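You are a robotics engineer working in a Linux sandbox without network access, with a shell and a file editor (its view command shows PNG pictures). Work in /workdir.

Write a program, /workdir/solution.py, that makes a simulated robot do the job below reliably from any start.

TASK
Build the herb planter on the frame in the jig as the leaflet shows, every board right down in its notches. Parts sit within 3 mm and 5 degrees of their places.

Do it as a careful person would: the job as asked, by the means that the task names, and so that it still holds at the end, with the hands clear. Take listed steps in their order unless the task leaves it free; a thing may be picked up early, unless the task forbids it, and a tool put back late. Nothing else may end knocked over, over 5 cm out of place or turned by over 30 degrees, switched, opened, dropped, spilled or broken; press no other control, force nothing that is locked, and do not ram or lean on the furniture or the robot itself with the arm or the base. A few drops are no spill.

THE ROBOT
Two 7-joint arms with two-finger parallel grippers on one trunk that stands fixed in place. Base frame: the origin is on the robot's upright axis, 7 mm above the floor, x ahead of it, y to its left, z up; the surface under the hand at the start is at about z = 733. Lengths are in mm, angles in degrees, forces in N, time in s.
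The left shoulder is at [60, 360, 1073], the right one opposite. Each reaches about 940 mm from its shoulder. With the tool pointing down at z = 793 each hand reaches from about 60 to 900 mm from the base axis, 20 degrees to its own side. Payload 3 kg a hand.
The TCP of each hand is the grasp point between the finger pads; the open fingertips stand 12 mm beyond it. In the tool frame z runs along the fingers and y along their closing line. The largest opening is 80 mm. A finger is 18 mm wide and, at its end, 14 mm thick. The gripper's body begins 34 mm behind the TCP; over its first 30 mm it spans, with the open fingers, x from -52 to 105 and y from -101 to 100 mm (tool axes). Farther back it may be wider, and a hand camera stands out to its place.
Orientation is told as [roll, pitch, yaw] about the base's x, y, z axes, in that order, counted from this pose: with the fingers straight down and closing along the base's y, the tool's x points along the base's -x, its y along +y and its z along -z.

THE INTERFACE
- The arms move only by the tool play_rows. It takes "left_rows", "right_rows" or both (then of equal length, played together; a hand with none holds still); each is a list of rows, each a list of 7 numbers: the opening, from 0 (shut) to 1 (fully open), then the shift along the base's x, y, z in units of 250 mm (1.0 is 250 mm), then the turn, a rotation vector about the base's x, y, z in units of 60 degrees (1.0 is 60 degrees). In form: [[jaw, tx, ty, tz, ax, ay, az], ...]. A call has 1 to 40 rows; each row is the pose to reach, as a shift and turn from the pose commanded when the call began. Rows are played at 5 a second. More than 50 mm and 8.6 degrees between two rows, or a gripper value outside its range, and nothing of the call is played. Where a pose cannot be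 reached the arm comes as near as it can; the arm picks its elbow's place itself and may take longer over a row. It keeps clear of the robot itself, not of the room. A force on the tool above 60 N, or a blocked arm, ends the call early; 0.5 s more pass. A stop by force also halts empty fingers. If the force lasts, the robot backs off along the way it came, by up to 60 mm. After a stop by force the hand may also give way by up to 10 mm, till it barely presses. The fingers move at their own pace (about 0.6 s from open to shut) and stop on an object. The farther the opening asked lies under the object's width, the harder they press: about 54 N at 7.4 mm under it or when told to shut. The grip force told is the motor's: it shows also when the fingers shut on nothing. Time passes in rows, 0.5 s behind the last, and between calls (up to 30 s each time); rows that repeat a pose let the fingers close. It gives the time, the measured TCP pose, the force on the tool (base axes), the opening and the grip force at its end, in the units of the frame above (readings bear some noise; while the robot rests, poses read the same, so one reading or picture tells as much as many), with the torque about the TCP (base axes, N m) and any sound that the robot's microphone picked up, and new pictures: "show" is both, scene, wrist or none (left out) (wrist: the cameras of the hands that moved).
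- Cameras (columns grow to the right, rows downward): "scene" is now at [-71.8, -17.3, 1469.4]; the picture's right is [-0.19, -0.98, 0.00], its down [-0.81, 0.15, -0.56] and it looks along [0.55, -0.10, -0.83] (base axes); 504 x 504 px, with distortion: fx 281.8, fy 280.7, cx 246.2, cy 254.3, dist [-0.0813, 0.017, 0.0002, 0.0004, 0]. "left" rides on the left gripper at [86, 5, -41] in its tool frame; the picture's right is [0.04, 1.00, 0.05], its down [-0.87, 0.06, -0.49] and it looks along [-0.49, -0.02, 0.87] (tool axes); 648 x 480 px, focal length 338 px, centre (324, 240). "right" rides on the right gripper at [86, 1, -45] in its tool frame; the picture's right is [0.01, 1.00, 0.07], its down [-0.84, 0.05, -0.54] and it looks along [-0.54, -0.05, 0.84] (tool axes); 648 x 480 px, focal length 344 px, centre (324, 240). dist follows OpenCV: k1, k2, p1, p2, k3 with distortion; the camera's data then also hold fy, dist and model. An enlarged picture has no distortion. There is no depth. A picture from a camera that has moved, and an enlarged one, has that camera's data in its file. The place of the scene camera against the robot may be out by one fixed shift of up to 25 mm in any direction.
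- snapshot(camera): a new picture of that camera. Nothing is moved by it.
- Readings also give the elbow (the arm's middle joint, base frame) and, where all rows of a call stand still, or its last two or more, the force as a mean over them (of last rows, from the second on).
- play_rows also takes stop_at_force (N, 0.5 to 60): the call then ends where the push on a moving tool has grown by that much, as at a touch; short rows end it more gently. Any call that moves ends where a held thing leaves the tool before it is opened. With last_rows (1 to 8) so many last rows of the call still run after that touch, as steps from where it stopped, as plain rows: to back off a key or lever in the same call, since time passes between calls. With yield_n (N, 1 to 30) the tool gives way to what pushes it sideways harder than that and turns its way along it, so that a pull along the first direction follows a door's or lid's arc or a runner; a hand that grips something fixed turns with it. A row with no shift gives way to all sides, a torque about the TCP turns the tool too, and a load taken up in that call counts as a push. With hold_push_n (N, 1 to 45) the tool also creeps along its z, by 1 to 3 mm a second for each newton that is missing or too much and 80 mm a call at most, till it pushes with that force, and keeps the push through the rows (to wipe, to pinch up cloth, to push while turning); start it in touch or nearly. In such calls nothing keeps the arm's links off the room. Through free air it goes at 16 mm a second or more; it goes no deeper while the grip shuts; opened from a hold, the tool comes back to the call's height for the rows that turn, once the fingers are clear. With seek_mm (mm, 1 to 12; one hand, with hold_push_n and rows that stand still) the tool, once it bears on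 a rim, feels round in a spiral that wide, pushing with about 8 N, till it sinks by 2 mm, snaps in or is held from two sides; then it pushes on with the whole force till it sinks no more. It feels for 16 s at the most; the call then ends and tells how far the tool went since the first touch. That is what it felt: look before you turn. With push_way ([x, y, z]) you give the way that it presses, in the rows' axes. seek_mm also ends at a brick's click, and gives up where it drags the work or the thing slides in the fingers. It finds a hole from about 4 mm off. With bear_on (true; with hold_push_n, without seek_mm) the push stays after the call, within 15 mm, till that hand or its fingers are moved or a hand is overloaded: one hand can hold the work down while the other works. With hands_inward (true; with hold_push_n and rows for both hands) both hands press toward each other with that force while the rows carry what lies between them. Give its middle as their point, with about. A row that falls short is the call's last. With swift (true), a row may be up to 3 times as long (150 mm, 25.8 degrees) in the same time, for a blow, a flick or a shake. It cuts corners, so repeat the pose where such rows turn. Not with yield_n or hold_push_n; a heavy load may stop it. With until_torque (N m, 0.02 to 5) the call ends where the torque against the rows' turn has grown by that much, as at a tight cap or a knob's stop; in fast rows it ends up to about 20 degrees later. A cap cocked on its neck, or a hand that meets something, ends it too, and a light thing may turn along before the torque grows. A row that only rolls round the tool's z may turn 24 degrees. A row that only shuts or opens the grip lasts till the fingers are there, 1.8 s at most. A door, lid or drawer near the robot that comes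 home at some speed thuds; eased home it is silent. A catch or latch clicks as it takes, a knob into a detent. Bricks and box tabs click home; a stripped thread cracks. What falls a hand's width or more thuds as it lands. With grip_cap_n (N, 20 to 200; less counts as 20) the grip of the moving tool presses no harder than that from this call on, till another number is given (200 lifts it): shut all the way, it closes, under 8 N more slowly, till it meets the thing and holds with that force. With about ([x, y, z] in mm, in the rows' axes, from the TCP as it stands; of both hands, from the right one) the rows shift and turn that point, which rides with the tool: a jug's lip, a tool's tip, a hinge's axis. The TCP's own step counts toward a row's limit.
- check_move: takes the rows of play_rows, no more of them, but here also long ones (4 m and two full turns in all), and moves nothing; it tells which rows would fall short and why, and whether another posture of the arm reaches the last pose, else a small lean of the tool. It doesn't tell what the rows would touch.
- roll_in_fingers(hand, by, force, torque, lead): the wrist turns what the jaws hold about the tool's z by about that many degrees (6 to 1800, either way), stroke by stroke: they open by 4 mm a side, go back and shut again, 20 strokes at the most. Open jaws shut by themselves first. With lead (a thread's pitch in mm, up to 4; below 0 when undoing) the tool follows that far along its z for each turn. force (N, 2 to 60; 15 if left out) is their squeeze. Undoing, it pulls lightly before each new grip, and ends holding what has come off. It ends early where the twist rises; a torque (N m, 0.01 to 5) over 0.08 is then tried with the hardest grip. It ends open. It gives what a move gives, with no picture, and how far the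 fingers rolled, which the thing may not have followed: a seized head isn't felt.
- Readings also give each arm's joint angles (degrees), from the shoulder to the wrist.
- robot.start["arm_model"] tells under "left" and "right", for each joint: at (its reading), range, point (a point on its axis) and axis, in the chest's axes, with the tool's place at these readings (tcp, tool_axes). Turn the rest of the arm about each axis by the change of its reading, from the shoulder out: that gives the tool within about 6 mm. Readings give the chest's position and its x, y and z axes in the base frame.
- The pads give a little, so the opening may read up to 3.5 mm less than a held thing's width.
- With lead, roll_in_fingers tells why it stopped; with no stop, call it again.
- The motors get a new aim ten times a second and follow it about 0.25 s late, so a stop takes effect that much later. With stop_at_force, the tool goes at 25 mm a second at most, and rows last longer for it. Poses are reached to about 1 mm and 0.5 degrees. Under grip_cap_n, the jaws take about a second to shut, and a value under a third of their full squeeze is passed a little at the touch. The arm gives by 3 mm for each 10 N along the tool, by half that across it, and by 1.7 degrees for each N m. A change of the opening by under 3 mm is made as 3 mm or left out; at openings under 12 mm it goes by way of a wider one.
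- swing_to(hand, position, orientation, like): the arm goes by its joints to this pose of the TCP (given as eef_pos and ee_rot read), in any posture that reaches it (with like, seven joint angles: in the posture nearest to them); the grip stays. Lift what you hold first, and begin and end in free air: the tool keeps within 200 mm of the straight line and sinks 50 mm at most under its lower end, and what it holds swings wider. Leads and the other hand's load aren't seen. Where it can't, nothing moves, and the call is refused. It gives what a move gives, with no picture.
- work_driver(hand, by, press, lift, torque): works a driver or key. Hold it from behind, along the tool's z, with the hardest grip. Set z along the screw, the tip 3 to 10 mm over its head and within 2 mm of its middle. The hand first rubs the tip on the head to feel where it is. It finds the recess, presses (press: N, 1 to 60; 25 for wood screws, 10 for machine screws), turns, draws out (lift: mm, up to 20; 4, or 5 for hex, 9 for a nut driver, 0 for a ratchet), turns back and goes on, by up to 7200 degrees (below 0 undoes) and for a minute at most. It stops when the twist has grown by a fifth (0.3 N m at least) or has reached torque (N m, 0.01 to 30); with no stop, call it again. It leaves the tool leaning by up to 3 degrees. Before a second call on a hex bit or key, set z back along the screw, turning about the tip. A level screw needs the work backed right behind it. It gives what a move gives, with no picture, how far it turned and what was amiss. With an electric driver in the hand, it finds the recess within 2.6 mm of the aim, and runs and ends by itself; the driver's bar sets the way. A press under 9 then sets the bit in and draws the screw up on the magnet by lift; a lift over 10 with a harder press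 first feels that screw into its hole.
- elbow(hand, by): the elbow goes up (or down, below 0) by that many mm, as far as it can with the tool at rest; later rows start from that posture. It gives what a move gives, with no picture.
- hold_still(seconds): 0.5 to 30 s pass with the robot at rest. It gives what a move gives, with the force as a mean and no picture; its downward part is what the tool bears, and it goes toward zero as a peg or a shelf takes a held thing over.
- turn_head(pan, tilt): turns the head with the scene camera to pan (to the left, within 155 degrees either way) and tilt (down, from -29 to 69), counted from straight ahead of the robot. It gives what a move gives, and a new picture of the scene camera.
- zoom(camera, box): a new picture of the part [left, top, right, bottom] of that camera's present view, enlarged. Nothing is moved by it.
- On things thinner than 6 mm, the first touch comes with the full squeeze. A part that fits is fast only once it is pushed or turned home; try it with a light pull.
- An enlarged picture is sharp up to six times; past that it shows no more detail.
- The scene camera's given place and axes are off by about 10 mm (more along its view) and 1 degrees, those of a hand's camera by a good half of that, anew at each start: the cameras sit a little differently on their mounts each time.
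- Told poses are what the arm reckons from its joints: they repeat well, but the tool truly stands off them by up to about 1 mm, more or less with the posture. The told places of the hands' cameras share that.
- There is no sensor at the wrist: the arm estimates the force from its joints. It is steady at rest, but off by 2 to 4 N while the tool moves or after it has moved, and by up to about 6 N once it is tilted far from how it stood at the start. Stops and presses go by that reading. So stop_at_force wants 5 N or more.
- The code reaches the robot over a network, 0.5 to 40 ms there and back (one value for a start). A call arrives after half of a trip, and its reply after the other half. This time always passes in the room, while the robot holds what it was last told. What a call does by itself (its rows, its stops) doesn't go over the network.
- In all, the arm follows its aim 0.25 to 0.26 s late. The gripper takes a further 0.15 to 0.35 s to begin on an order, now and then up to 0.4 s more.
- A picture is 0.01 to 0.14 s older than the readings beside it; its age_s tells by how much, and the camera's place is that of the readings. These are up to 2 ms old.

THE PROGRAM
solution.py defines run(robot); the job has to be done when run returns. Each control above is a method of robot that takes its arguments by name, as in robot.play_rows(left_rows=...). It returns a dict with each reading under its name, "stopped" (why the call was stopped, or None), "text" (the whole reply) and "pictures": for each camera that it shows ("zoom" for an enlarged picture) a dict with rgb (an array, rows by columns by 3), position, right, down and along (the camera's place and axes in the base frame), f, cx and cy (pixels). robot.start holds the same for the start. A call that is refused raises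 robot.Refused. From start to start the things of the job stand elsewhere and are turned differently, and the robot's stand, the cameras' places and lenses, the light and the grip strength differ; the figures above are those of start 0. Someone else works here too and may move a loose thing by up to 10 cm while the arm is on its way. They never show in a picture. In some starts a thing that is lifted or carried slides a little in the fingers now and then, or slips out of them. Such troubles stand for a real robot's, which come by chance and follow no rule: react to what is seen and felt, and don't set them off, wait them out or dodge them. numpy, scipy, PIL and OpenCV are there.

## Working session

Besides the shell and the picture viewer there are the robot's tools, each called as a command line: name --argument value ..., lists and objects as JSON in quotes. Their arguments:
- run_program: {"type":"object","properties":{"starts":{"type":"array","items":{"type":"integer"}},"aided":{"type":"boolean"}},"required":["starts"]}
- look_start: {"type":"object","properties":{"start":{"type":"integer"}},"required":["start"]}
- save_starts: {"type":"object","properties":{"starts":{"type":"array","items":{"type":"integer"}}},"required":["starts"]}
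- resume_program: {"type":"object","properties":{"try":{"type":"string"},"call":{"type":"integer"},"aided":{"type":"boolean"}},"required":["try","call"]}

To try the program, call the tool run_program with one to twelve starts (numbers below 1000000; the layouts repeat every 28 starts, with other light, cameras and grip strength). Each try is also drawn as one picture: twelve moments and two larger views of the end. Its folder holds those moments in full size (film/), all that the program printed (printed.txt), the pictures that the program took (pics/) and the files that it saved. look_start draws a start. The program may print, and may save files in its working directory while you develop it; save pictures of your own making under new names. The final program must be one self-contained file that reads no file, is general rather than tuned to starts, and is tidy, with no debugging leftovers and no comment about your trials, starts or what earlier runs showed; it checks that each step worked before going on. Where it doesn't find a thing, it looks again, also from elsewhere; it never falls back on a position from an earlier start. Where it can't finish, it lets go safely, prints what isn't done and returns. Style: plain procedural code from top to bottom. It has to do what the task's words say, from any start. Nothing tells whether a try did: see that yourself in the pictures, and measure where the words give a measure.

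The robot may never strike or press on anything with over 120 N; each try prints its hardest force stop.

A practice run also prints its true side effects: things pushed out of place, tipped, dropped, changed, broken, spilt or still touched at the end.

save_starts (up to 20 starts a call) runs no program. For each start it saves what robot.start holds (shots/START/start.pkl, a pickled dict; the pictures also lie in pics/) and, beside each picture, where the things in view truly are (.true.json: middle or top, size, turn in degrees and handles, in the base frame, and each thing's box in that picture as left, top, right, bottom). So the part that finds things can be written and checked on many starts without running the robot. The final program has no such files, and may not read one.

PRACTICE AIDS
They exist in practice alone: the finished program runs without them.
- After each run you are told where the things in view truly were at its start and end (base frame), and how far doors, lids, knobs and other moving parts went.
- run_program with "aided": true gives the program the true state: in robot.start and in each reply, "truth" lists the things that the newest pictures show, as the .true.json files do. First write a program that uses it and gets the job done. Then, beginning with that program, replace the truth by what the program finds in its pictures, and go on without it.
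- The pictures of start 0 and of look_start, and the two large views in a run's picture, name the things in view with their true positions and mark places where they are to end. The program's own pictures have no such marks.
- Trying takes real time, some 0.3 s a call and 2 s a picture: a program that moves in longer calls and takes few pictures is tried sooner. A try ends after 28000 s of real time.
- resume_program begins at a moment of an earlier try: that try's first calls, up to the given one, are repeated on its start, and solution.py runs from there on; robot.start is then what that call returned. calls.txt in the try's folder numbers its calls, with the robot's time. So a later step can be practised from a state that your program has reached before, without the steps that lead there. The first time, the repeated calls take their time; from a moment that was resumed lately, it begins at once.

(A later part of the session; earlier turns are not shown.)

View /workdir/runs/030_start21/film.png

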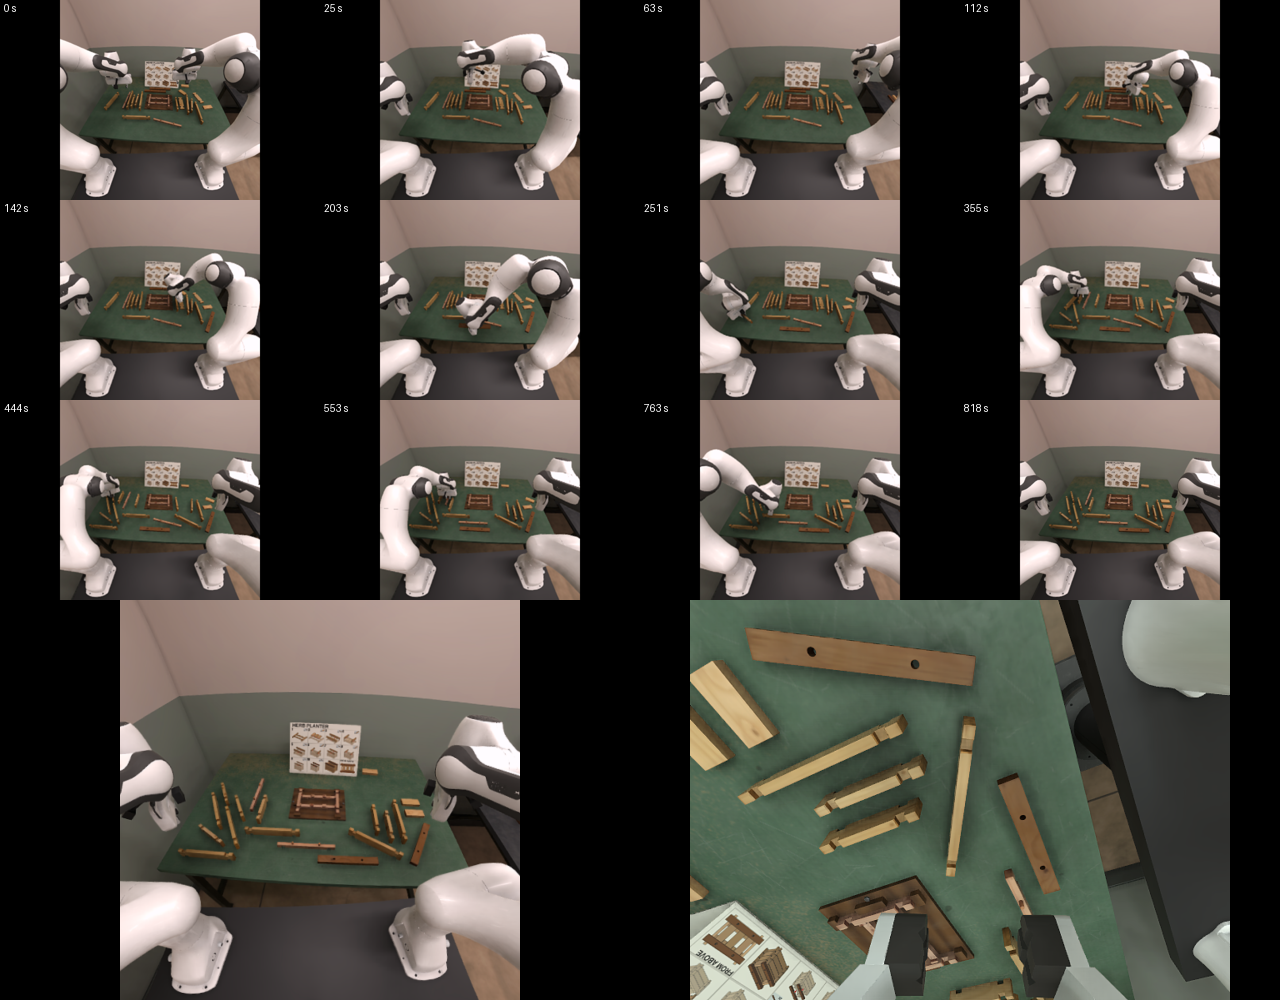

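View /workdir/runs/030_start22/film.png

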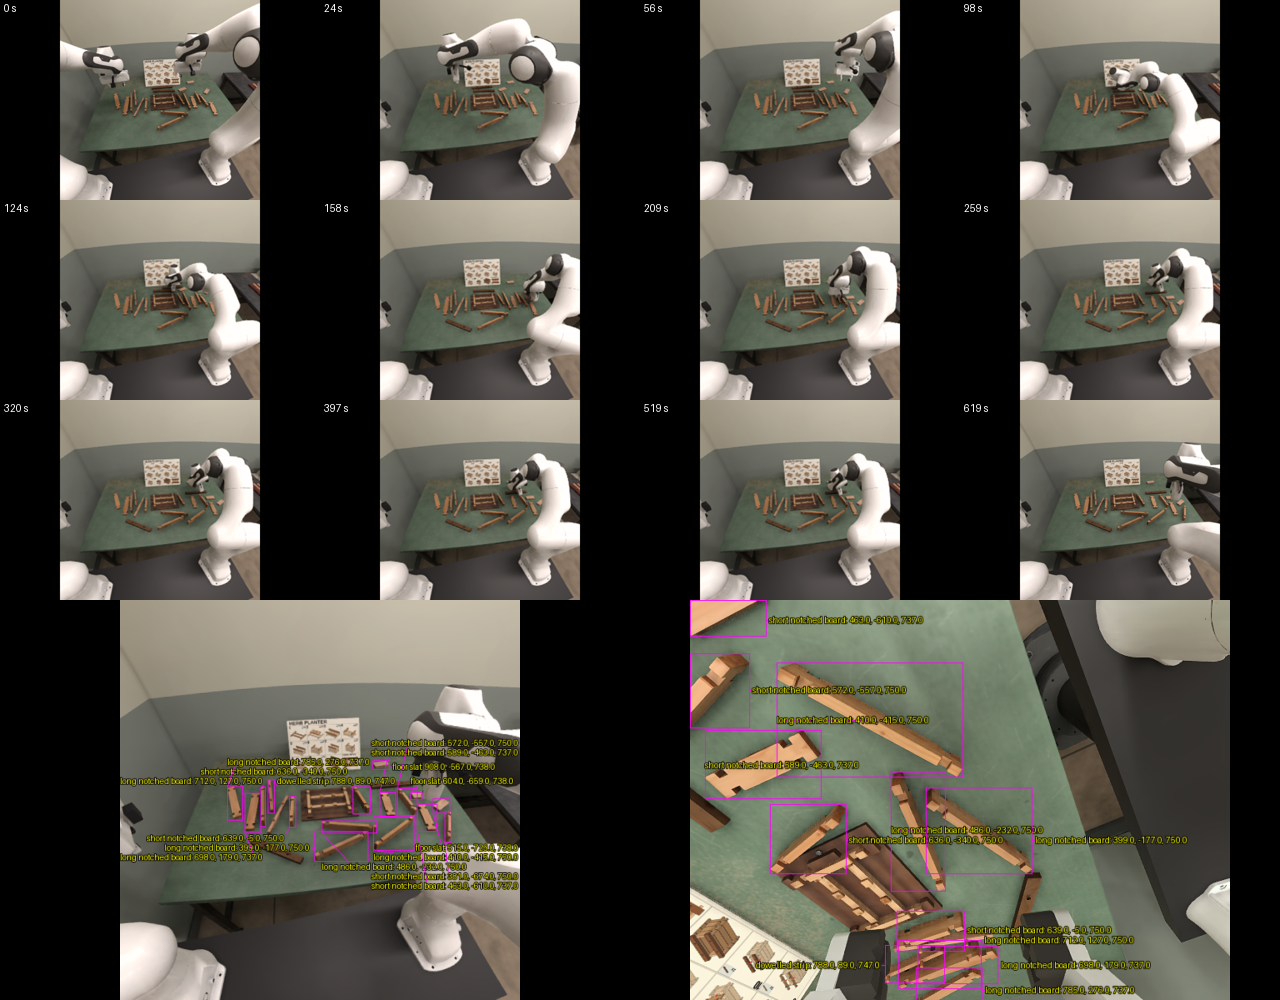

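```bash
cd /workdir && cat src/a_base.py src/b_arms.py src/c_shapes.py
```

```text
"""Builds the herb planter: floor slats, six courses of notched boards, dowelled strips and cap rails.

Lengths are in mm and angles in degrees; a pose is a 4 x 4 matrix in the base frame.
"""
import contextlib
import functools
import itertools
from types import SimpleNamespace

import cv2
import numpy as np
from scipy import ndimage
from scipy.optimize import least_squares
from scipy.spatial.transform import Rotation

HANDS = ("right", "left")
SIDE = {"right": -1, "left": 1}
OTHER = {"right": "left", "left": "right"}
DOWN = np.diag([-1.0, 1.0, -1.0, 1.0])
KIT = {"slat": 3, "long": 6, "short": 6, "strip": 2, "cap": 2}
NAMES = {"slat": "floor slat", "long": "long board", "short": "short board", "strip": "dowelled strip", "cap": "cap rail"}
PARKED_JOINTS = [-8, -53, 0, 163, 0, 70, -68]
HAND_GAP = 10.0     # between the two hands as they pass a part
AWKWARD = 6.5       # the cost above which a grasp is not relied on

# What is known of the robot and the bench; run() fills it in.
world = SimpleNamespace()


class Setback(Exception):
    """A step did not work; it takes a new look at the bench."""


class GiveUp(Exception):
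    """The job cannot be finished."""


# ---------------------------------------------------------------- poses

def shift(x=0.0, y=0.0, z=0.0):
    pose = np.eye(4)
    pose[:3, 3] = x, y, z
    return pose


def turn(x=0.0, y=0.0, z=0.0):
    """A turn by the rotation vector (x, y, z)."""
    pose = np.eye(4)
    pose[:3, :3] = cv2.Rodrigues(np.radians([float(x), y, z]))[0]
    return pose


def nudge(six):
    return shift(*six[:3]) @ turn(*six[3:6])


def inverse(pose):
    return np.linalg.inv(pose)


def apply(pose, points):
    return np.asarray(points) @ pose[:3, :3].T + pose[:3, 3]


def heading(pose):
    return np.degrees(np.arctan2(pose[1, 0], pose[0, 0]))


def wrap(angle, period=360.0):
    return (angle + period / 2) % period - period / 2


def difference(goal, start):
    """The shift and the rotation vector, in base axes, that lead from start to goal."""
    spin = Rotation.from_matrix(goal[:3, :3] @ start[:3, :3].T).as_rotvec(degrees=True)
    return goal[:3, 3] - start[:3, 3], spin


def apart(goal, start):
    return tuple(np.linalg.norm(v) for v in difference(goal, start))


def at_height(pose, z):
    return shift(z=z - pose[2, 3]) @ pose


# ---------------------------------------------------------------- arms

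def shoulder(hand):
    return np.add(world.robot.start["chest position"], world.robot.start["arm_model"][hand]["point"][0])


def tool_pose(hand):
    pose = shift(*world.reply[hand + "_eef_pos"])
    pose[:3, :3] = Rotation.from_euler("xyz", world.reply[hand + "_ee_rot"], degrees=True).as_matrix()
    return pose @ DOWN


def opening(hand):
    return world.reply[hand + "_gripper_width"]


def forearm(hand, pose):
    """With the elbow up: the wrist's distance from the shoulder, and the forearm's direction in the tool's axes."""
    flange = pose[:3, 3] - 207 * pose[:3, 2] - shoulder(hand)
    way = flange @ pose[:3, :3]
    for _ in range(3):
        x, y, z = flange - 88 * pose[:3, :2] @ way[:2] / np.hypot(*way[:2])
        level, span = np.hypot(x, y), np.linalg.norm((x, y, z))
        slope = np.arctan2(z, level) - np.arccos(min((span ** 2 + 393 ** 2 - 327 ** 2) / (2 * span * 393), 1)) - 0.21
        way = (x / level * np.cos(slope), y / level * np.cos(slope), np.sin(slope)) @ pose[:3, :3]
    return span, way


def posture(hand, pose):
    """The wrist's distance from the shoulder, its bend, and its twist from mid-range."""
    span, (x, y, z) = forearm(hand, pose)
    return span, np.degrees(np.arccos(z)), wrap(45 * SIDE[hand] - np.degrees(np.arctan2(y, -x)))


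def in_reach(hand, pose, slack=0.0):
    span, bend, twist = posture(hand, pose)
    own_side = min(SIDE[hand] * pose[1, 3], SIDE[hand] * (pose[1, 3] - 207 * pose[1, 2])) > -240 - slack
    return own_side and 230 - slack < span < 714 + slack / 2 and bend > 20 - slack and abs(twist) < 156 + slack


def at_ease(hand, pose):
    span, bend, twist = posture(hand, pose)
    return 300 < span < 660 and bend > 25 and abs(twist) < 60


def strain(hand, pose):
    """Near 0 for a comfortable pose, about 1 at the end of the arm's or the wrist's range."""
    span, bend, twist = posture(hand, pose)
    return (span / 708) ** 12 + (24 / bend) ** 4 + (twist / 148) ** 4


def coordinates(hand, pose):
    """A tool pose as its place, its lean from the vertical, and its yaw as the wrist counts it."""
    x, y, z = pose[:3, 2]
    lean = np.array([y, -x, 0]) * np.degrees(np.arctan2(np.hypot(x, y), -z)) / max(np.hypot(x, y), 1e-9)
    yaw = heading(turn(*-lean) @ pose @ DOWN)
    out = pose[:3, 3] - 207 * pose[:3, 2] - shoulder(hand)
    about = np.degrees(np.arctan2(out[1], out[0])) - 45 * SIDE[hand] + posture(hand, pose)[2]
    return np.array([*pose[:3, 3], *apply(turn(z=-yaw), lean)[:2], about + wrap(yaw - about)])


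def waypoints(hand, start, goals, step=45.0, angle=8.0):
    """Poses along straight lines through the goals, turning the way that the wrist can follow."""
    poses = []
    for goal in goals:
        if goal is not goals[-1] and max(apart(goal, start)) < 1:
            continue
        first = coordinates(hand, start)
        change = coordinates(hand, goal) - first
        count = int(max(np.linalg.norm(change[:3]) / step, np.linalg.norm(change[3:]) / angle)) + 1
        while True:
            steps = first + np.outer(np.arange(1, count + 1) / count, change)
            leg = [shift(*v[:3]) @ turn(z=v[5]) @ turn(*v[3:5]) @ DOWN for v in steps]
            cosines = [(np.sum(a[:3, :3] * b[:3, :3]) - 1) / 2 for a, b in zip([start] + leg, leg)]
            if min(cosines) >= np.cos(np.radians(angle * 1.03)):
                break
            count += 1
        poses += leg
        start = goal
    return poses


def can_follow(hand, *goals):
    """Whether the elbow is up, and can stay so while the tool goes through the goals."""
    return (abs(world.reply[hand + "_joint angles"][2]) < 60
            and all(in_reach(hand, pose, 8.0) for pose in waypoints(hand, world.aim[hand], goals)))


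def rows_for(hand, poses):
    steps = [difference(pose, world.aim[hand]) for pose in poses]
    return [[float(v) for v in (world.jaw[hand] / 80, *way / 250, *spin / 60)] for way, spin in steps]


def play(hand, poses, **options):
    """Plays the poses as rows; tells whether the tool came to the last one unstopped."""
    size = 40 if options else 16
    for first in range(0, len(poses), size):
        batch = poses[first:first + size]
        world.reply = world.robot.play_rows(**{hand + "_rows": rows_for(hand, batch)}, **options)
        way, spin = difference(tool_pose(hand), batch[-1])
        if world.reply["stopped"] or (not options and (np.linalg.norm(way) > 10 or np.linalg.norm(spin) > 4)):
            if not world.reply['stopped']: note('SHORT',way,spin,world.reply[hand+'_joint angles'],np.array(posture(hand,batch[-1])),world.reply['text'].split('time:')[0]) #DBG
            world.aim[hand] = tool_pose(hand)
            return False
        share = 0.3 if np.linalg.norm(way) < 1.3 and np.linalg.norm(spin) < 0.8 else 1.0
        if options or batch[0] is batch[-1]:
            share = 0.0     # the tool may be pressing on something, which holds it off its aim
        world.aim[hand] = turn(*share * spin) @ batch[-1]
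        world.aim[hand][:3, 3] = batch[-1][:3, 3] + share * way
        if abs(world.reply[hand + '_joint angles'][2]) > 45: note('WOUND',hand,world.reply[hand + '_joint angles'],batch[-1][:3,3],np.array(posture(hand,batch[-1]))) #DBG
        if len(poses) > 7 and not options and abs(world.reply[hand + "_joint angles"][2]) > 15:
            world.reply = world.robot.elbow(hand=hand, by=150)      # long moves let the elbow wander aside
    return True


def move(hand, *goals, step=45.0, settle=1, **options):
    poses = waypoints(hand, world.aim[hand], goals, step)
    return play(hand, poses + poses[-1:] * settle, **options)


def swing(hand, pose, joints):
    """Takes the tool to the pose in the posture nearest to these joint angles, if the arm can."""
    angles = Rotation.from_matrix((pose @ DOWN)[:3, :3]).as_euler("xyz", degrees=True)
    note('SWING',hand,world.reply[hand + "_joint angles"]) #DBG
    try:
        world.reply = world.robot.swing_to(hand=hand, position=pose[:3, 3].tolist(), orientation=angles.tolist(), like=joints)
        world.aim[hand] = tool_pose(hand)
    except world.robot.Refused:
        note('SWING refused') #DBG
        move(hand, pose)
    note('swung',world.reply[hand + "_joint angles"]) #DBG


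def set_jaw(hand, width):
    """Opens or shuts the fingers, easing off any downward press."""
    world.jaw[hand] = float(np.clip(width, 0, 80))
    play(hand, [at_height(world.aim[hand], max(world.aim[hand][2, 3], tool_pose(hand)[2, 3] - 0.5))] * 2)


# ---------------------------------------------------------------- boxes

def boxes_from(*spans):
    """Boxes (x0, x1, y0, y1, z0, z1) as an n x 5 x 3 array of three axes, middle and half sizes."""
    spans = np.array(spans, float).reshape(-1, 3, 2)
    boxes = np.zeros((len(spans), 5, 3))
    boxes[:, :3] = np.eye(3)
    boxes[:, 3] = spans.mean(axis=2)
    boxes[:, 4] = np.abs(spans[..., 1] - spans[..., 0]) / 2
    return boxes


def placed(boxes, pose):
    moved = boxes.copy()
    moved[:, :4] = boxes[:, :4] @ pose[:3, :3].T
    moved[:, 3] += pose[:3, 3]
    return moved


def corners(boxes, margin=0.0):
    signs = np.array(list(itertools.product((-1, 1), repeat=3)))
    return boxes[:, None, 3] + (signs * (boxes[:, None, 4] + margin)) @ boxes[:, :3]


@functools.cache
def finger_boxes(width):
    steps = ((9, 0, 14, -7, 12), (10, 0, 18, -13, -7), (10, 0, 22, -20, -13), (11, 0, 27, -35, -20))
    return boxes_from(*[(-x, x, side * (width / 2 + inner), side * (width / 2 + outer), z0, z1)
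                        for side in (-1, 1) for x, inner, outer, z0, z1 in steps])


@functools.cache
def hand_boxes(width):
    """Fingers, body, plug box, camera and flange, in the tool frame."""
    body = boxes_from((-20, 20, -101, 101, -60, -35), (-32, 32, -103, 103, -105, -60), (-53, -30, -20, 20, -97, -48),
                      (72, 107, -20, 20, -68, -31), (30, 75, -8, 8, -95, -55), (-50, 50, -88, 88, -150, -105),
                      (-60, 60, -60, 60, -290, -150))
    return np.concatenate([finger_boxes(width), body])


@functools.cache
def wrist_boxes():
    return np.concatenate([placed(boxes_from((-52, 52, -130, 130, -22, 22)), turn(y=angle)) for angle in (0, 45, 90, 135)])


def gaps(boxes, others, limit=30.0):
    """For each box its distance to the nearest of the others, up to limit; below zero where they overlap."""
    result = np.full(len(boxes), float(limit))
    spans = [np.einsum("nk,nkj->nj", b[:, 4], np.abs(b[:, :3])) for b in (boxes, others)]
    offsets = np.abs(boxes[:, None, 3] - others[None, :, 3])
    mine, theirs = np.nonzero(np.all(offsets < spans[0][:, None] + spans[1][None] + limit, axis=2))
    if len(mine):
        a, b = boxes[mine], others[theirs]
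        axes = np.concatenate([a[:, :3], b[:, :3], np.cross(a[:, :3, None], b[:, None, :3]).reshape(-1, 9, 3)], axis=1)
        length = np.linalg.norm(axes, axis=2)
        room = np.abs(axes @ (a[:, 3] - b[:, 3])[..., None])
        for box in (a, b):
            room -= np.abs(axes @ box[:, :3].transpose(0, 2, 1)) @ box[:, 4, :, None]
        room = np.where(length > 0.05, room[..., 0] / np.maximum(length, 0.05), -np.inf)
        np.minimum.at(result, mine, room.max(axis=1))
    return result


def hidden(eye, points, boxes):
    """Which of the points the boxes hide from the eye."""
    middle = points.mean(axis=0)
    way = (middle - eye) / np.linalg.norm(middle - eye)
    aside = np.linalg.norm(np.cross(boxes[:, 3] - eye, way), axis=1) - np.linalg.norm(boxes[:, 4], axis=1)
    boxes = boxes[aside < np.linalg.norm(points - middle, axis=1).max()].astype(np.float32)
    origin = boxes[:, :3] @ (np.float32(eye) - boxes[:, 3])[..., None]
    rate = 1 / (boxes[:, :3] @ np.float32(points - eye).T + np.float32(1e-9))
    centre, half = -origin * rate, (boxes[:, 4, :, None] - np.float32(0.1)) * np.abs(rate)
    enter, leave = (centre - half).max(axis=1), (centre + half).min(axis=1)
    return np.any((enter < leave) & (enter < 1) & (leave > 0), axis=0)


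# ---------------------------------------------------------------- shapes of the kit

THICK, NOTCH, CHAMFER, COURSE = 14.0, 15.2, 1.5, 20.0
END_X, WALL_Y = 95.0, 55.0      # the planter's end and side walls, from its middle


def prism_edges(profile, y0, y1):
    near, far = (np.array([(x, y, z) for x, z in profile], float) for y in (y0, y1))
    return [*zip(near, np.roll(near, 1, axis=0)), *zip(far, np.roll(far, 1, axis=0)), *zip(near, far)]


def block(x0, x1, y0, y1, z0, z1):
    return [(x0, x1, y0, y1, z0, z1)], prism_edges([(x0, z0), (x1, z0), (x1, z1), (x0, z1)], y0, y1)


def hole(x, z, radius=4.45):
    points = [(x + radius * np.cos(angle), radius * np.sin(angle), z) for angle in np.radians(range(0, 361, 30))]
    return [], list(zip(points, points[1:]))


def rim(length, notch_at, edge, floor):
    cut = np.sign(floor - edge) * CHAMFER
    notch = [(-NOTCH / 2 - CHAMFER, edge), (-NOTCH / 2, edge + cut), (-NOTCH / 2, floor)] if cut else []
    notch += [(-x, z) for x, z in notch[::-1]]
    return [(-length / 2, edge), *((at + x, z) for at in (-notch_at, notch_at) for x, z in notch), (length / 2, edge)]


def notched(length, notch_at, low, low_floor, top_floor, top):
    """A board along x, from its underside, the floors of its lower and upper notches, and its top."""
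    inner, outer, faces = notch_at - NOTCH / 2, notch_at + NOTCH / 2, (-THICK / 2, THICK / 2)
    spans = [(-length / 2, length / 2, *faces, low_floor, top_floor), (-inner, inner, *faces, low, top),
             (outer, length / 2, *faces, low, top), (-length / 2, -outer, *faces, low, top)]
    profile = rim(length, notch_at, top, top_floor) + rim(length, notch_at, low, low_floor)[::-1]
    return spans, prism_edges(profile, *faces)


def make_shape(pieces, size, scale):
    """Boxes, edges and measuring points along the edges, from pieces given as (spans, edges)."""
    edges = np.array([edge for _, lines in pieces for edge in lines]) * scale
    lengths = np.linalg.norm(edges[:, 1] - edges[:, 0], axis=1)
    counts = np.where(lengths < 2, 0, np.ceil(lengths / (3.5 + lengths / 40))).astype(int)
    owner = np.repeat(np.arange(len(edges)), counts)
    along = np.concatenate([(np.arange(count) + 1) / (count + 1) for count in counts])[:, None]
    return SimpleNamespace(boxes=boxes_from(*[np.multiply(span, scale) for spans, _ in pieces for span in spans]),
                           edges=edges, owner=owner, points=edges[owner, 0] * (1 - along) + edges[owner, 1] * along,
                           half=np.array(size) * scale / 2)


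def set_scale(scale):
    """Makes the shapes at this size. Parts have their origin in their middle, jig and frame on the bench."""
    strip = [notched(240, END_X, -9.5, 0, 9.5, 9.5)]
    cap = [block(-120, 120, -15, 15, -7.9, 7.9)]
    jig = [block(-134.8, 134.8, -105, 105, 0, 8.5)]
    frame = []
    spans, edges = notched(160, WALL_Y, 8.7, 8.7, 18.6, 28.2)
    for a in (-1, 1):
        strip.append(([(a * 51, a * 59, -4, 4, 9.5, 24.7)], []))
        cap += [hole(a * 55, -7.9), hole(a * 55, 7.9)]
        jig += [block(a * 103, a * 120, -30, 30, 8.5, 20.1), ([(a * 121, a * 132, -5, 5, 8.5, 13)], [])]
        frame += [([(y0 + a * END_X, y1 + a * END_X, x0, x1, z0, z1) for x0, x1, y0, y1, z0, z1 in spans],
                   np.array(edges)[..., [1, 0, 2]] + [a * END_X, 0, 0]), block(-88, 88, a * 25.1, a * 40.9, 8.7, 20.5)]
        for b in (-1, 1):
            jig.append(block(a * 80.2, a * 109.8, b * 81, b * 98, 8.5, 20.1))
            frame += [block(a * x0, a * x1, b * 25.1, b * 40.9, 20.5, 26.5) for x0, x1 in ((21.2, 38.8), (81.2, 88))]
    kinds = {"slat": ([block(-46, 46, -19.9, 19.9, -7.8, 7.8)], (92, 40, 16)),
             "long": ([notched(240, END_X, -19.6, -9.9, 9.9, 19.6)], (240, THICK, 39.4)),
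             "short": ([notched(160, WALL_Y, -19.6, -9.9, 9.9, 19.6)], (160, THICK, 39.4)),
             "strip": (strip, (240, THICK, 19.4)), "cap": (cap, (240, 30, 16)),
             "jig": (jig, (270, 210, 0)), "frame": (frame, (204, 160, 0))}
    world.scale = scale
    world.shapes.update({kind: make_shape(pieces, size, scale) for kind, (pieces, size) in kinds.items()})


def thing(kind, pose):
    return SimpleNamespace(kind=kind, pose=pose, score=0.0, evidence=0.0)


def of_kind(kind, items):
    return [item for item in items if item.kind == kind]


def without(part, items):
    return [item for item in items if item is not part]


def half(item):
    return world.shapes[item.kind].half


def solid(*items):
    return np.concatenate([np.zeros((0, 5, 3)), *(placed(world.shapes[i.kind].boxes, i.pose) for i in items)])


def scenery(*items):
    """The fixed things, what is built, and these items."""
    return solid(*world.fixed, *world.built, *items)


def obstacles(*items):
    return np.concatenate([boxes_from((0, 1500, -1500, 1500, world.bench - 100, world.bench)), scenery(*items)])


def joined(items, origin):
    """One shape made of the items, in the frame of origin."""
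    items = [thing(item.kind, inverse(origin) @ item.pose) for item in items]
    shape = make_shape([([], apply(item.pose, world.shapes[item.kind].edges)) for item in items], (0, 0, 0), 1.0)
    shape.boxes = solid(*items)
    return shape


def up_axis(item):
    return 1 if abs(item.pose[2, 1]) > abs(item.pose[2, 2]) else 2


def level_pose(item):
    """The item's pose, rolled about its length until z points up."""
    return max((item.pose @ turn(x=roll) for roll in (0, 90, 180, 270)), key=lambda pose: pose[2, 2])


def symmetries(kind):
    turns = [np.eye(4), turn(z=180)]
    return turns if kind == "strip" else turns + [turn(x=180), turn(y=180)]


def turned_like(part, pose):
    """Of the poses in which the part looks the same, the one that is turned most like the given pose."""
    return min((part.pose @ turned for turned in symmetries(part.kind)), key=lambda same: apart(same, pose)[1])


def right_way_up(item):
    return up_axis(item) == 2 and (item.kind != "strip" or item.pose[2, 2] > 0)


def on_bench(kind, x, y, yaw, roll=0.0):
    item = thing(kind, shift(x, y) @ turn(z=yaw) @ turn(x=roll))
    item.pose[2, 3] = world.bench + half(item)[up_axis(item)]
    return item


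def laid_flat(part):
    """The part as it would lie on the bench below it."""
    level = level_pose(part)
    foot = shift(*level[:2, 3], world.bench + half(part)[up_axis(part)]) @ turn(z=heading(level))
    return thing(part.kind, foot @ inverse(level) @ part.pose)


def lies_flat(part):
    return np.abs(corners(solid(part)) - corners(solid(laid_flat(part)))).max() < 2.5
```

```bash
cd /workdir && cat src/i_act.py; cat rv.py; cat sv.py; cat ed.py
```

```text
# ---------------------------------------------------------------- handling

def held_part(hand):
    return thing(world.held[hand].kind, tool_pose(hand) @ world.held[hand].pose)


def still_holds(hand):
    if world.held[hand]:
        set_jaw(hand, 0)
    if opening(hand) < 5:
        world.held[hand] = None
    return bool(world.held[hand])


def go(hand, *goals, **options):
    """A move through free air that has to arrive, with what the hand holds."""
    if not move(hand, *goals, **options):
        raise Setback(world.reply["stopped"] or f"the {hand} hand did not reach")
    if world.held[hand] and opening(hand) < 5:
        raise Setback("the part has slipped out")


def feel(hand, goal, force=9.0, step=5.0):
    """A slow move, slowest at its end, that stops at a touch; gives how far short of the goal the tool is."""
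    way = difference(goal, world.aim[hand])[0]
    way /= np.linalg.norm(way)
    near = shift(*-9 * way) @ goal
    play(hand, waypoints(hand, world.aim[hand], [near], step) + waypoints(hand, near, [goal], 2.0), stop_at_force=force)
    note('feel',np.concatenate(difference(tool_pose(hand),goal)),world.reply[hand+'_wrist_force'],world.reply['stopped']) #DBG
    return difference(goal, tool_pose(hand))[0] @ way


def rise(hand, by, step=12.0):
    go(hand, shift(z=by) @ world.aim[hand], step=step, settle=0)


def route(hand, goal):
    """Up, across above all that is on the bench and clear of the leaflet, and down to the goal."""
    top = corners(solid(world.frame, *world.built, *world.loose))[..., 2].max() + 35
    load = np.concatenate([hand_boxes(80), solid(*filter(None, [world.held[hand]]))])
    legs = []
    for pose in (world.aim[hand], goal):
        above = shift(z=max(top - corners(placed(load, pose))[..., 2].min(), 0)) @ pose
        behind = max((inverse(world.jig.pose) @ pose)[1, 3] - 70, 0)
        legs.append([above, shift(*-behind * world.jig.pose[:3, 1]) @ above])
    return *legs[0], *legs[1][::-1], goal


def travel(hand, goal):
    if not hand_is_clear(goal, world.jaw[hand], obstacles(*world.loose), -1):
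        raise Setback("there is no room for the hand")
    if not world.held[OTHER[hand]]:
        park(OTHER[hand])
    way, spin = difference(goal, world.aim[hand])
    if np.linalg.norm(way[:2]) < 12 and np.linalg.norm(spin) < 5:
        return go(hand, goal, step=20.0)
    if not can_follow(hand, *route(hand, goal)):
        note('DETOUR',world.reply[hand + "_joint angles"],goal[:3,3],[np.abs([posture(hand,p) for p in waypoints(hand,world.aim[hand],route(hand,goal))]).__getattribute__(f)(axis=0) for f in ('min','max')]) #DBG
        park(hand)
    return go(hand, *route(hand, goal))


def confirm(hand, part, spans=(4,)):
    """Looks at the part again from close by, since it may have been moved."""
    view = snap(hand)
    was=part.pose #DBG
    for span in spans:
        fit_on_bench(part, [view], scenery(*without(part, world.loose)), span)
    fresh, world.just_surveyed = world.just_surveyed, False
    note('confirm',part.kind,np.concatenate(difference(part.pose,was)),part.score,surprising(view,part)) #DBG
    if part.score < 0.42 or (not fresh and surprising(view, part)):
        raise Setback("things are not where they were")


def grip(hand, width):
    """Shuts the fingers; tells whether they hold something of this width."""
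    set_jaw(hand, 0)
    note('grip',opening(hand),width,world.reply[hand+'_gripper_force'],world.reply[hand+'_wrist_force']) #DBG
    return -4.5 < opening(hand) - width < 3.5


def let_go(hand, extra):
    set_jaw(hand, opening(hand) + extra)
    part, world.held[hand] = held_part(hand), None
    return part


def pick(plan):
    hand, part = plan.hand, plan.part
    note('PICK',hand,part.kind,up_axis(part),part.pose[:3,3],'grip',plan.grip[:3,3],'jaw',plan.jaw,'cost',plan.cost,plan.serves) #DBG
    world.jaw[hand] = plan.jaw
    world.failed.append(part.pose @ inverse(plan.grip))     # until it is known to have worked
    travel(hand, backed_off(part, 70) @ part.pose @ inverse(plan.grip))
    confirm(hand, part)
    tool = part.pose @ inverse(plan.grip)
    go(hand, backed_off(part, 35) @ tool)
    if feel(hand, tool) > 2.5 or not grip(hand, plan.grasp.width):
        set_jaw(hand, plan.jaw)
        move(hand, backed_off(part, 70) @ tool, step=12.0)
        raise Setback("the part could not be gripped")
    world.held[hand] = thing(part.kind, plan.grip)
    world.loose = without(part, world.loose)
    rise(hand, 45)
    world.failed.pop()


def measure_grip(hand):
    """Finds how the part lies in the fingers now, since it may have slid; gives the view."""
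    view, held = snap(hand), world.held[hand]
    free = np.array([1, 0, 1, 0, 1, 0] if abs(held.pose[1, 1]) > 0.7 else [1, 1, 0, 0, 0, 1])
    kept, slid = (thing(held.kind, view.tool @ held.pose) for _ in range(2))
    for span in (10, 4):
        search(slid, [view], solid(), span * free * [0.3, 1, 1, 1, 1, 1])
    for guess in (kept, slid):
        fit(guess, [view], solid(), 0.5 + 2 * free, reaches=(12, 8, 5, 4))
    note('in hand',np.concatenate(difference(inverse(view.tool@held.pose)@(slid if slid.score > kept.score + 0.06 else kept).pose,np.eye(4))),kept.score,slid.score) #DBG
    held.pose = inverse(view.tool) @ (slid if slid.score > kept.score + 0.06 else kept).pose
    return view


def set_down(hand, next_hand):
    """Sets the held part down on open bench, trying another spot if something is in the way."""
    for _ in range(3):
        measure_grip(hand)
        if (tool := free_spot(hand, next_hand)) is None:
            break
        note('SET DOWN',tool[:3,3]) #DBG
        travel(hand, shift(z=55) @ tool)
        if feel(hand, shift(z=-2) @ tool) < 9:
            world.loose.append(laid_flat(let_go(hand, 16)))
            return rise(hand, 45, step=20.0)
        world.bare[np.linalg.norm(GRID - tool[:2, 3], axis=2) < 60] = 0
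        rise(hand, 45)
    raise GiveUp("there is no free room on the bench")


def hand_over(giver):
    """Passes a part that lay on its side to the other hand, which takes it by its upper edge."""
    taker, kind = OTHER[giver], world.held[giver].kind
    tool, station, grasp = way_to_hand_over(giver, kind, world.held[giver].pose)
    note('HAND OVER',tool[:3,3],(station@grasp.tool)[:3,3],grasp.cost) #DBG
    travel(giver, tool)
    first, second, third, *rest = world.reply[giver + "_joint angles"]
    if abs(third) > 45:     # the upper arm has wound up against the shoulder
        swing(giver, tool, [first + third, second * float(np.cos(np.radians(third))), 0, *rest])
    world.jaw[taker] = grasp.width + 16
    go(taker, station @ shift(z=70) @ grasp.tool)
    views = [measure_grip(giver), snap(taker)]
    part = thing(kind, turned_like(held_part(giver), station))
    fit(part, views[1:], placed(hand_boxes(opening(giver)), tool_pose(giver)), [2, 2, 2, 1, 1, 1], reaches=(10, 6, 4, 3))
    note('seen by taker',np.concatenate(difference(inverse(station)@part.pose,np.eye(4))),part.score) #DBG
    go(taker, part.pose @ shift(z=28) @ grasp.tool)
    if feel(taker, part.pose @ grasp.tool) > 3 or not grip(taker, grasp.width):
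        set_jaw(taker, grasp.width + 16)
        go(taker, part.pose @ shift(z=70) @ grasp.tool)
        raise Setback("the part could not be handed over")
    world.held[taker] = thing(kind, inverse(grasp.tool))
    let_go(giver, 12)
    go(giver, world.aim[giver] @ shift(z=-90), step=20.0)
    park(giver)
    return taker


def slide(part, hand, tool, pull):
    """Presses lightly on the part with the shut fingers and draws it over the bench."""
    note('SLIDE',hand,part.kind,tool[:3,3],tool[:3,2],pull[:3,3]) #DBG
    world.jaw[hand] = 0.0
    world.failed.append(tool)
    against_part = inverse(part.pose) @ tool
    travel(hand, shift(z=60) @ tool)
    confirm(hand, part)
    tool = part.pose @ against_part
    go(hand, shift(z=15) @ tool)
    feel(hand, shift(z=-5) @ tool, force=25.0, step=2.5)
    tool = at_height(tool, tool_pose(hand)[2, 3] - 7)
    play(hand, [tool] + waypoints(hand, tool, [pull @ tool], step=5.0), stop_at_force=25.0)
    note('slid',np.concatenate(difference(tool_pose(hand),pull@tool)),world.reply[hand+'_wrist_force'],world.reply['stopped']) #DBG
    part.pose = shift(*difference(tool_pose(hand), tool)[0][:2]) @ part.pose
    rise(hand, 60)
    world.failed.pop()
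    confirm(hand, part, spans=(20, 10, 4))


def planter_offset(view, seat, blockers):
    """The shift from where the planter is known to be to where this view shows it."""
    world.shapes["planter"] = joined([world.frame, *world.built], seat.pose)
    seen = fit(thing("planter", seat.pose), [view], np.concatenate([solid(world.jig), blockers]),
               [1, 1, 1, 0.1, 0.1, 0.3], reaches=(7, 5, 3, 3))
    note('planter',np.concatenate(difference(inverse(seat.pose)@seen.pose,np.eye(4))),seen.score) #DBG
    if seen.score < 0.2:
        raise Setback("the planter is not seen in its place")
    return seen.pose @ inverse(seat.pose)


def put_in(hand, seat):
    """Lowers the held part into the seat and lets go; tells whether this grip served for that.

    The joints have play, so the part enters where the planter is seen and draws it toward plumb on the way down.
    """
    planter = solid(world.frame, *world.built)
    sink = corners(planter[gaps(planter, solid(seat)) < 5])[..., 2].max() - corners(solid(seat))[..., 2].min()
    if not (way := way_into_seat(hand, world.held[hand].pose, seat)):
        return False
    for dx, dy in ((0, 0), (0, 0), (0, 1.6), (0, -1.6), (2.2, 0), (-2.2, 0)):
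        for height in (sink + 45, sink + 12):
            if not can_seat(hand, tool := way[0] @ inverse(world.held[hand].pose), seat):
                return False
            travel(hand, shift(z=height) @ tool)
            view = measure_grip(hand)
        entry = planter_offset(view, seat, solid(held_part(hand))) @ way[0] @ shift(dx, dy)
        home = shift(*(seat.plumb + entry[:3, 3]) / 2 - seat.pose[:3, 3]) @ way[0]
        to_tool = inverse(world.held[hand].pose)
        note('hover',np.concatenate(difference(tool_pose(hand),world.aim[hand]))) #DBG
        go(hand, shift(z=sink + 4) @ entry @ to_tool, step=5.0)
        note('above',np.concatenate(difference(tool_pose(hand),shift(z=sink + 4) @ entry @ to_tool))) #DBG
        if feel(hand, shift(z=-3) @ home @ to_tool, force=14.0, step=3.0) < 3 + min(4, sink / 2):
            set_jaw(hand, 0)    # eases off first, since the press skews the arm a little
            note('eased',np.concatenate(difference(tool_pose(hand),home@to_tool)),world.reply[hand+'_wrist_force']) #DBG
            let_go(hand, 7)
            note('opened',np.concatenate(difference(tool_pose(hand),home@to_tool)),world.reply[hand+'_wrist_force']) #DBG
            rise(hand, 60)
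            return True
        rise(hand, sink)
    raise Setback("the part does not go down")


def check_seated(hand, seat):
    """Makes sure, from above and from the side, that the part just put in is down in its place and has tipped no slat."""
    views = [snap(hand)]
    aside = 85 * seat.pose[:3, 1] * np.sign(seat.pose[:3, 1] @ (shoulder(hand) - seat.pose[:3, 3]))
    move(hand, shift(*aside) @ world.aim[hand])
    views.append(snap(hand))
    for view in views:
        back = inverse(planter_offset(view, seat, solid(seat)))
        view.told, view.tool = back @ view.told, back @ view.tool
    seen = fit(thing(seat.kind, seat.pose), views, scenery(), [2, 2, 2, 1, 2, 2], reaches=(7, 5, 3, 3))
    note('SEATED',seat.kind,len(world.built),*difference(inverse(seat.pose) @ seen.pose, np.eye(4)),seen.score) #DBG
    if not count_as_built(seen):
        raise Setback("the part is not down in its place")
    for slat in of_kind("slat", world.built[-7:-1]):
        others = solid(*world.fixed, *without(slat, world.built))
        if fit(thing("slat", slat.pose), views, others, [1, 1, 0.1, 0.1, 0.1, 1], reaches=(5, 3, 3)).evidence < -9:
            raise Setback("a floor slat has shifted")
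# helpers to load the views of a run: from rv import *; R=runviews('010_start18'); v=use(R[call])
from dev import *
import mk,json
def runviews(d):
    d='/workdir/runs/'+d
    pics=[p for p in sorted(glob.glob(d+'/pics/*.png'),key=lambda p:int(p.split('/')[-1].split('_')[0])) if not p.split('/')[-1].startswith('000')]
    recs=[r for r in mk.records(d) if r[0]=='view']
    pics=pics[-len(recs):] if len(pics)>=len(recs) else pics
    return {r[1]:(r,p) for r,p in zip(recs,pics)}
def setworld(st):
    world.failed=[]
    st=dict(st); ls=st.pop('leaflet_shape'); world.shapes={'leaflet':ls}; vars(world).update(st)
    if 'scale' in st: set_scale(world.scale)
def mkview(rp):
    r,p=rp; rgb=np.asarray(Image.open(p).convert('RGB'))
    return SimpleNamespace(rgb=rgb,smooth=cv2.GaussianBlur(np.float32(rgb),(0,0),0.8),truth=r[4],**r[3])
def use(rp):
    setworld(rp[0][2]); return mkview(rp)
def cps(d): return {r[1]:r for r in mk.records('/workdir/runs/'+d) if r[0]=='cp'}
def usecp(r):
    setworld(r[2]); world.bare=np.float32(cv2.imdecode(r[3],0)); world.robot=SimpleNamespace(start=r[4])
def note(*a): print(*a)
if __name__=='__main__':
    R=runviews(sys.argv[1]); ims=[]
    for c in sys.argv[2:]:
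        v=use(R[int(c)]); its=[*world.fixed[:2],*world.built,*world.loose]
        if world.held[v.hand]: its.append(thing(world.held[v.hand].kind,v.tool@world.held[v.hand].pose))
        k=2 if len(sys.argv)<4 else 1.25 if len(sys.argv)<7 else 0.85
        ims.append(draw(v,its,k))
    n=1 if len(ims)==1 else 2 if len(ims)<5 else 3
    while len(ims)%n: ims.append(ims[0]*0)
    Image.fromarray(np.vstack([np.hstack(ims[i:i+n]) for i in range(0,len(ims),n)])).save('/tmp/v.png')
# survey views of a run: surveys(run) -> list of (views, checkpoint after)
from rv import *
import dev
dev.note=note
def surveys(run):
    R=runviews(run); C=cps(run); out=[]; cur=[]
    ends=[int(l.split()[0]) for l in open(f'/workdir/runs/{run}/log.txt') if ' loose [' in l]
    last=0
    for e in ends:
        ks=[k for k in R if last<k<=e and R[k][0][3]['told'][2,3]>1090 and R[k][0][3]['jaw']>59]
        c=[k for k in C if k>=e]
        if c: out.append((ks,min(c)))
        last=e
    return R,C,out
def loadsurvey(run,i=-1):
    R,C,S=surveys(run); ks,c=S[i]; usecp(C[c]); grasps.cache_clear()
    return [mkview(R[k]) for k in ks]
def truths(views):
    T={}
    for v in views:
        for t in v.truth or []:
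            if t['name'] in NAME: T[(t['name'],*np.round(np.array(t['centre'])/3))]=t
    out=[]
    for t in T.values():
        if all(np.linalg.norm(np.subtract(t['centre'],u['centre']))>4 for u in out): out.append(t)
    return out
def showmap(views,items,path='/tmp/m.png',k=1):
    w=wood_map(views); im=np.dstack([np.uint8(127+127*w)]*3)
    for it in items:
        cv2.polylines(im,[cv2.convexHull(cells(corners(solid(it))).reshape(-1,2).round().astype(np.int32))],True,(255,0,0),1)
    im=im.transpose(1,0,2)[::-1,::-1]; Image.fromarray(im).save(path); return im
def sub(f,*pairs):
    import glob
    p=glob.glob(f'/workdir/src/{f}_*.py')[0]; s=open(p).read()
    for a,b in zip(pairs[::2],pairs[1::2]):
        assert s.count(a)==1,(f,a,s.count(a))
        s=s.replace(a,b)
    open(p,'w').write(s)
def func(f,name,new):
    import glob,re
    p=glob.glob(f'/workdir/src/{f}_*.py')[0]; s=open(p).read()
    m=re.search(r'^def '+name+r'\(.*?\n(?=\n\n\S|\n*\Z)',s,re.S|re.M); assert m,name
    open(p,'w').write(s[:m.start()]+new.strip('\n')+'\n'+s[m.end():])
```

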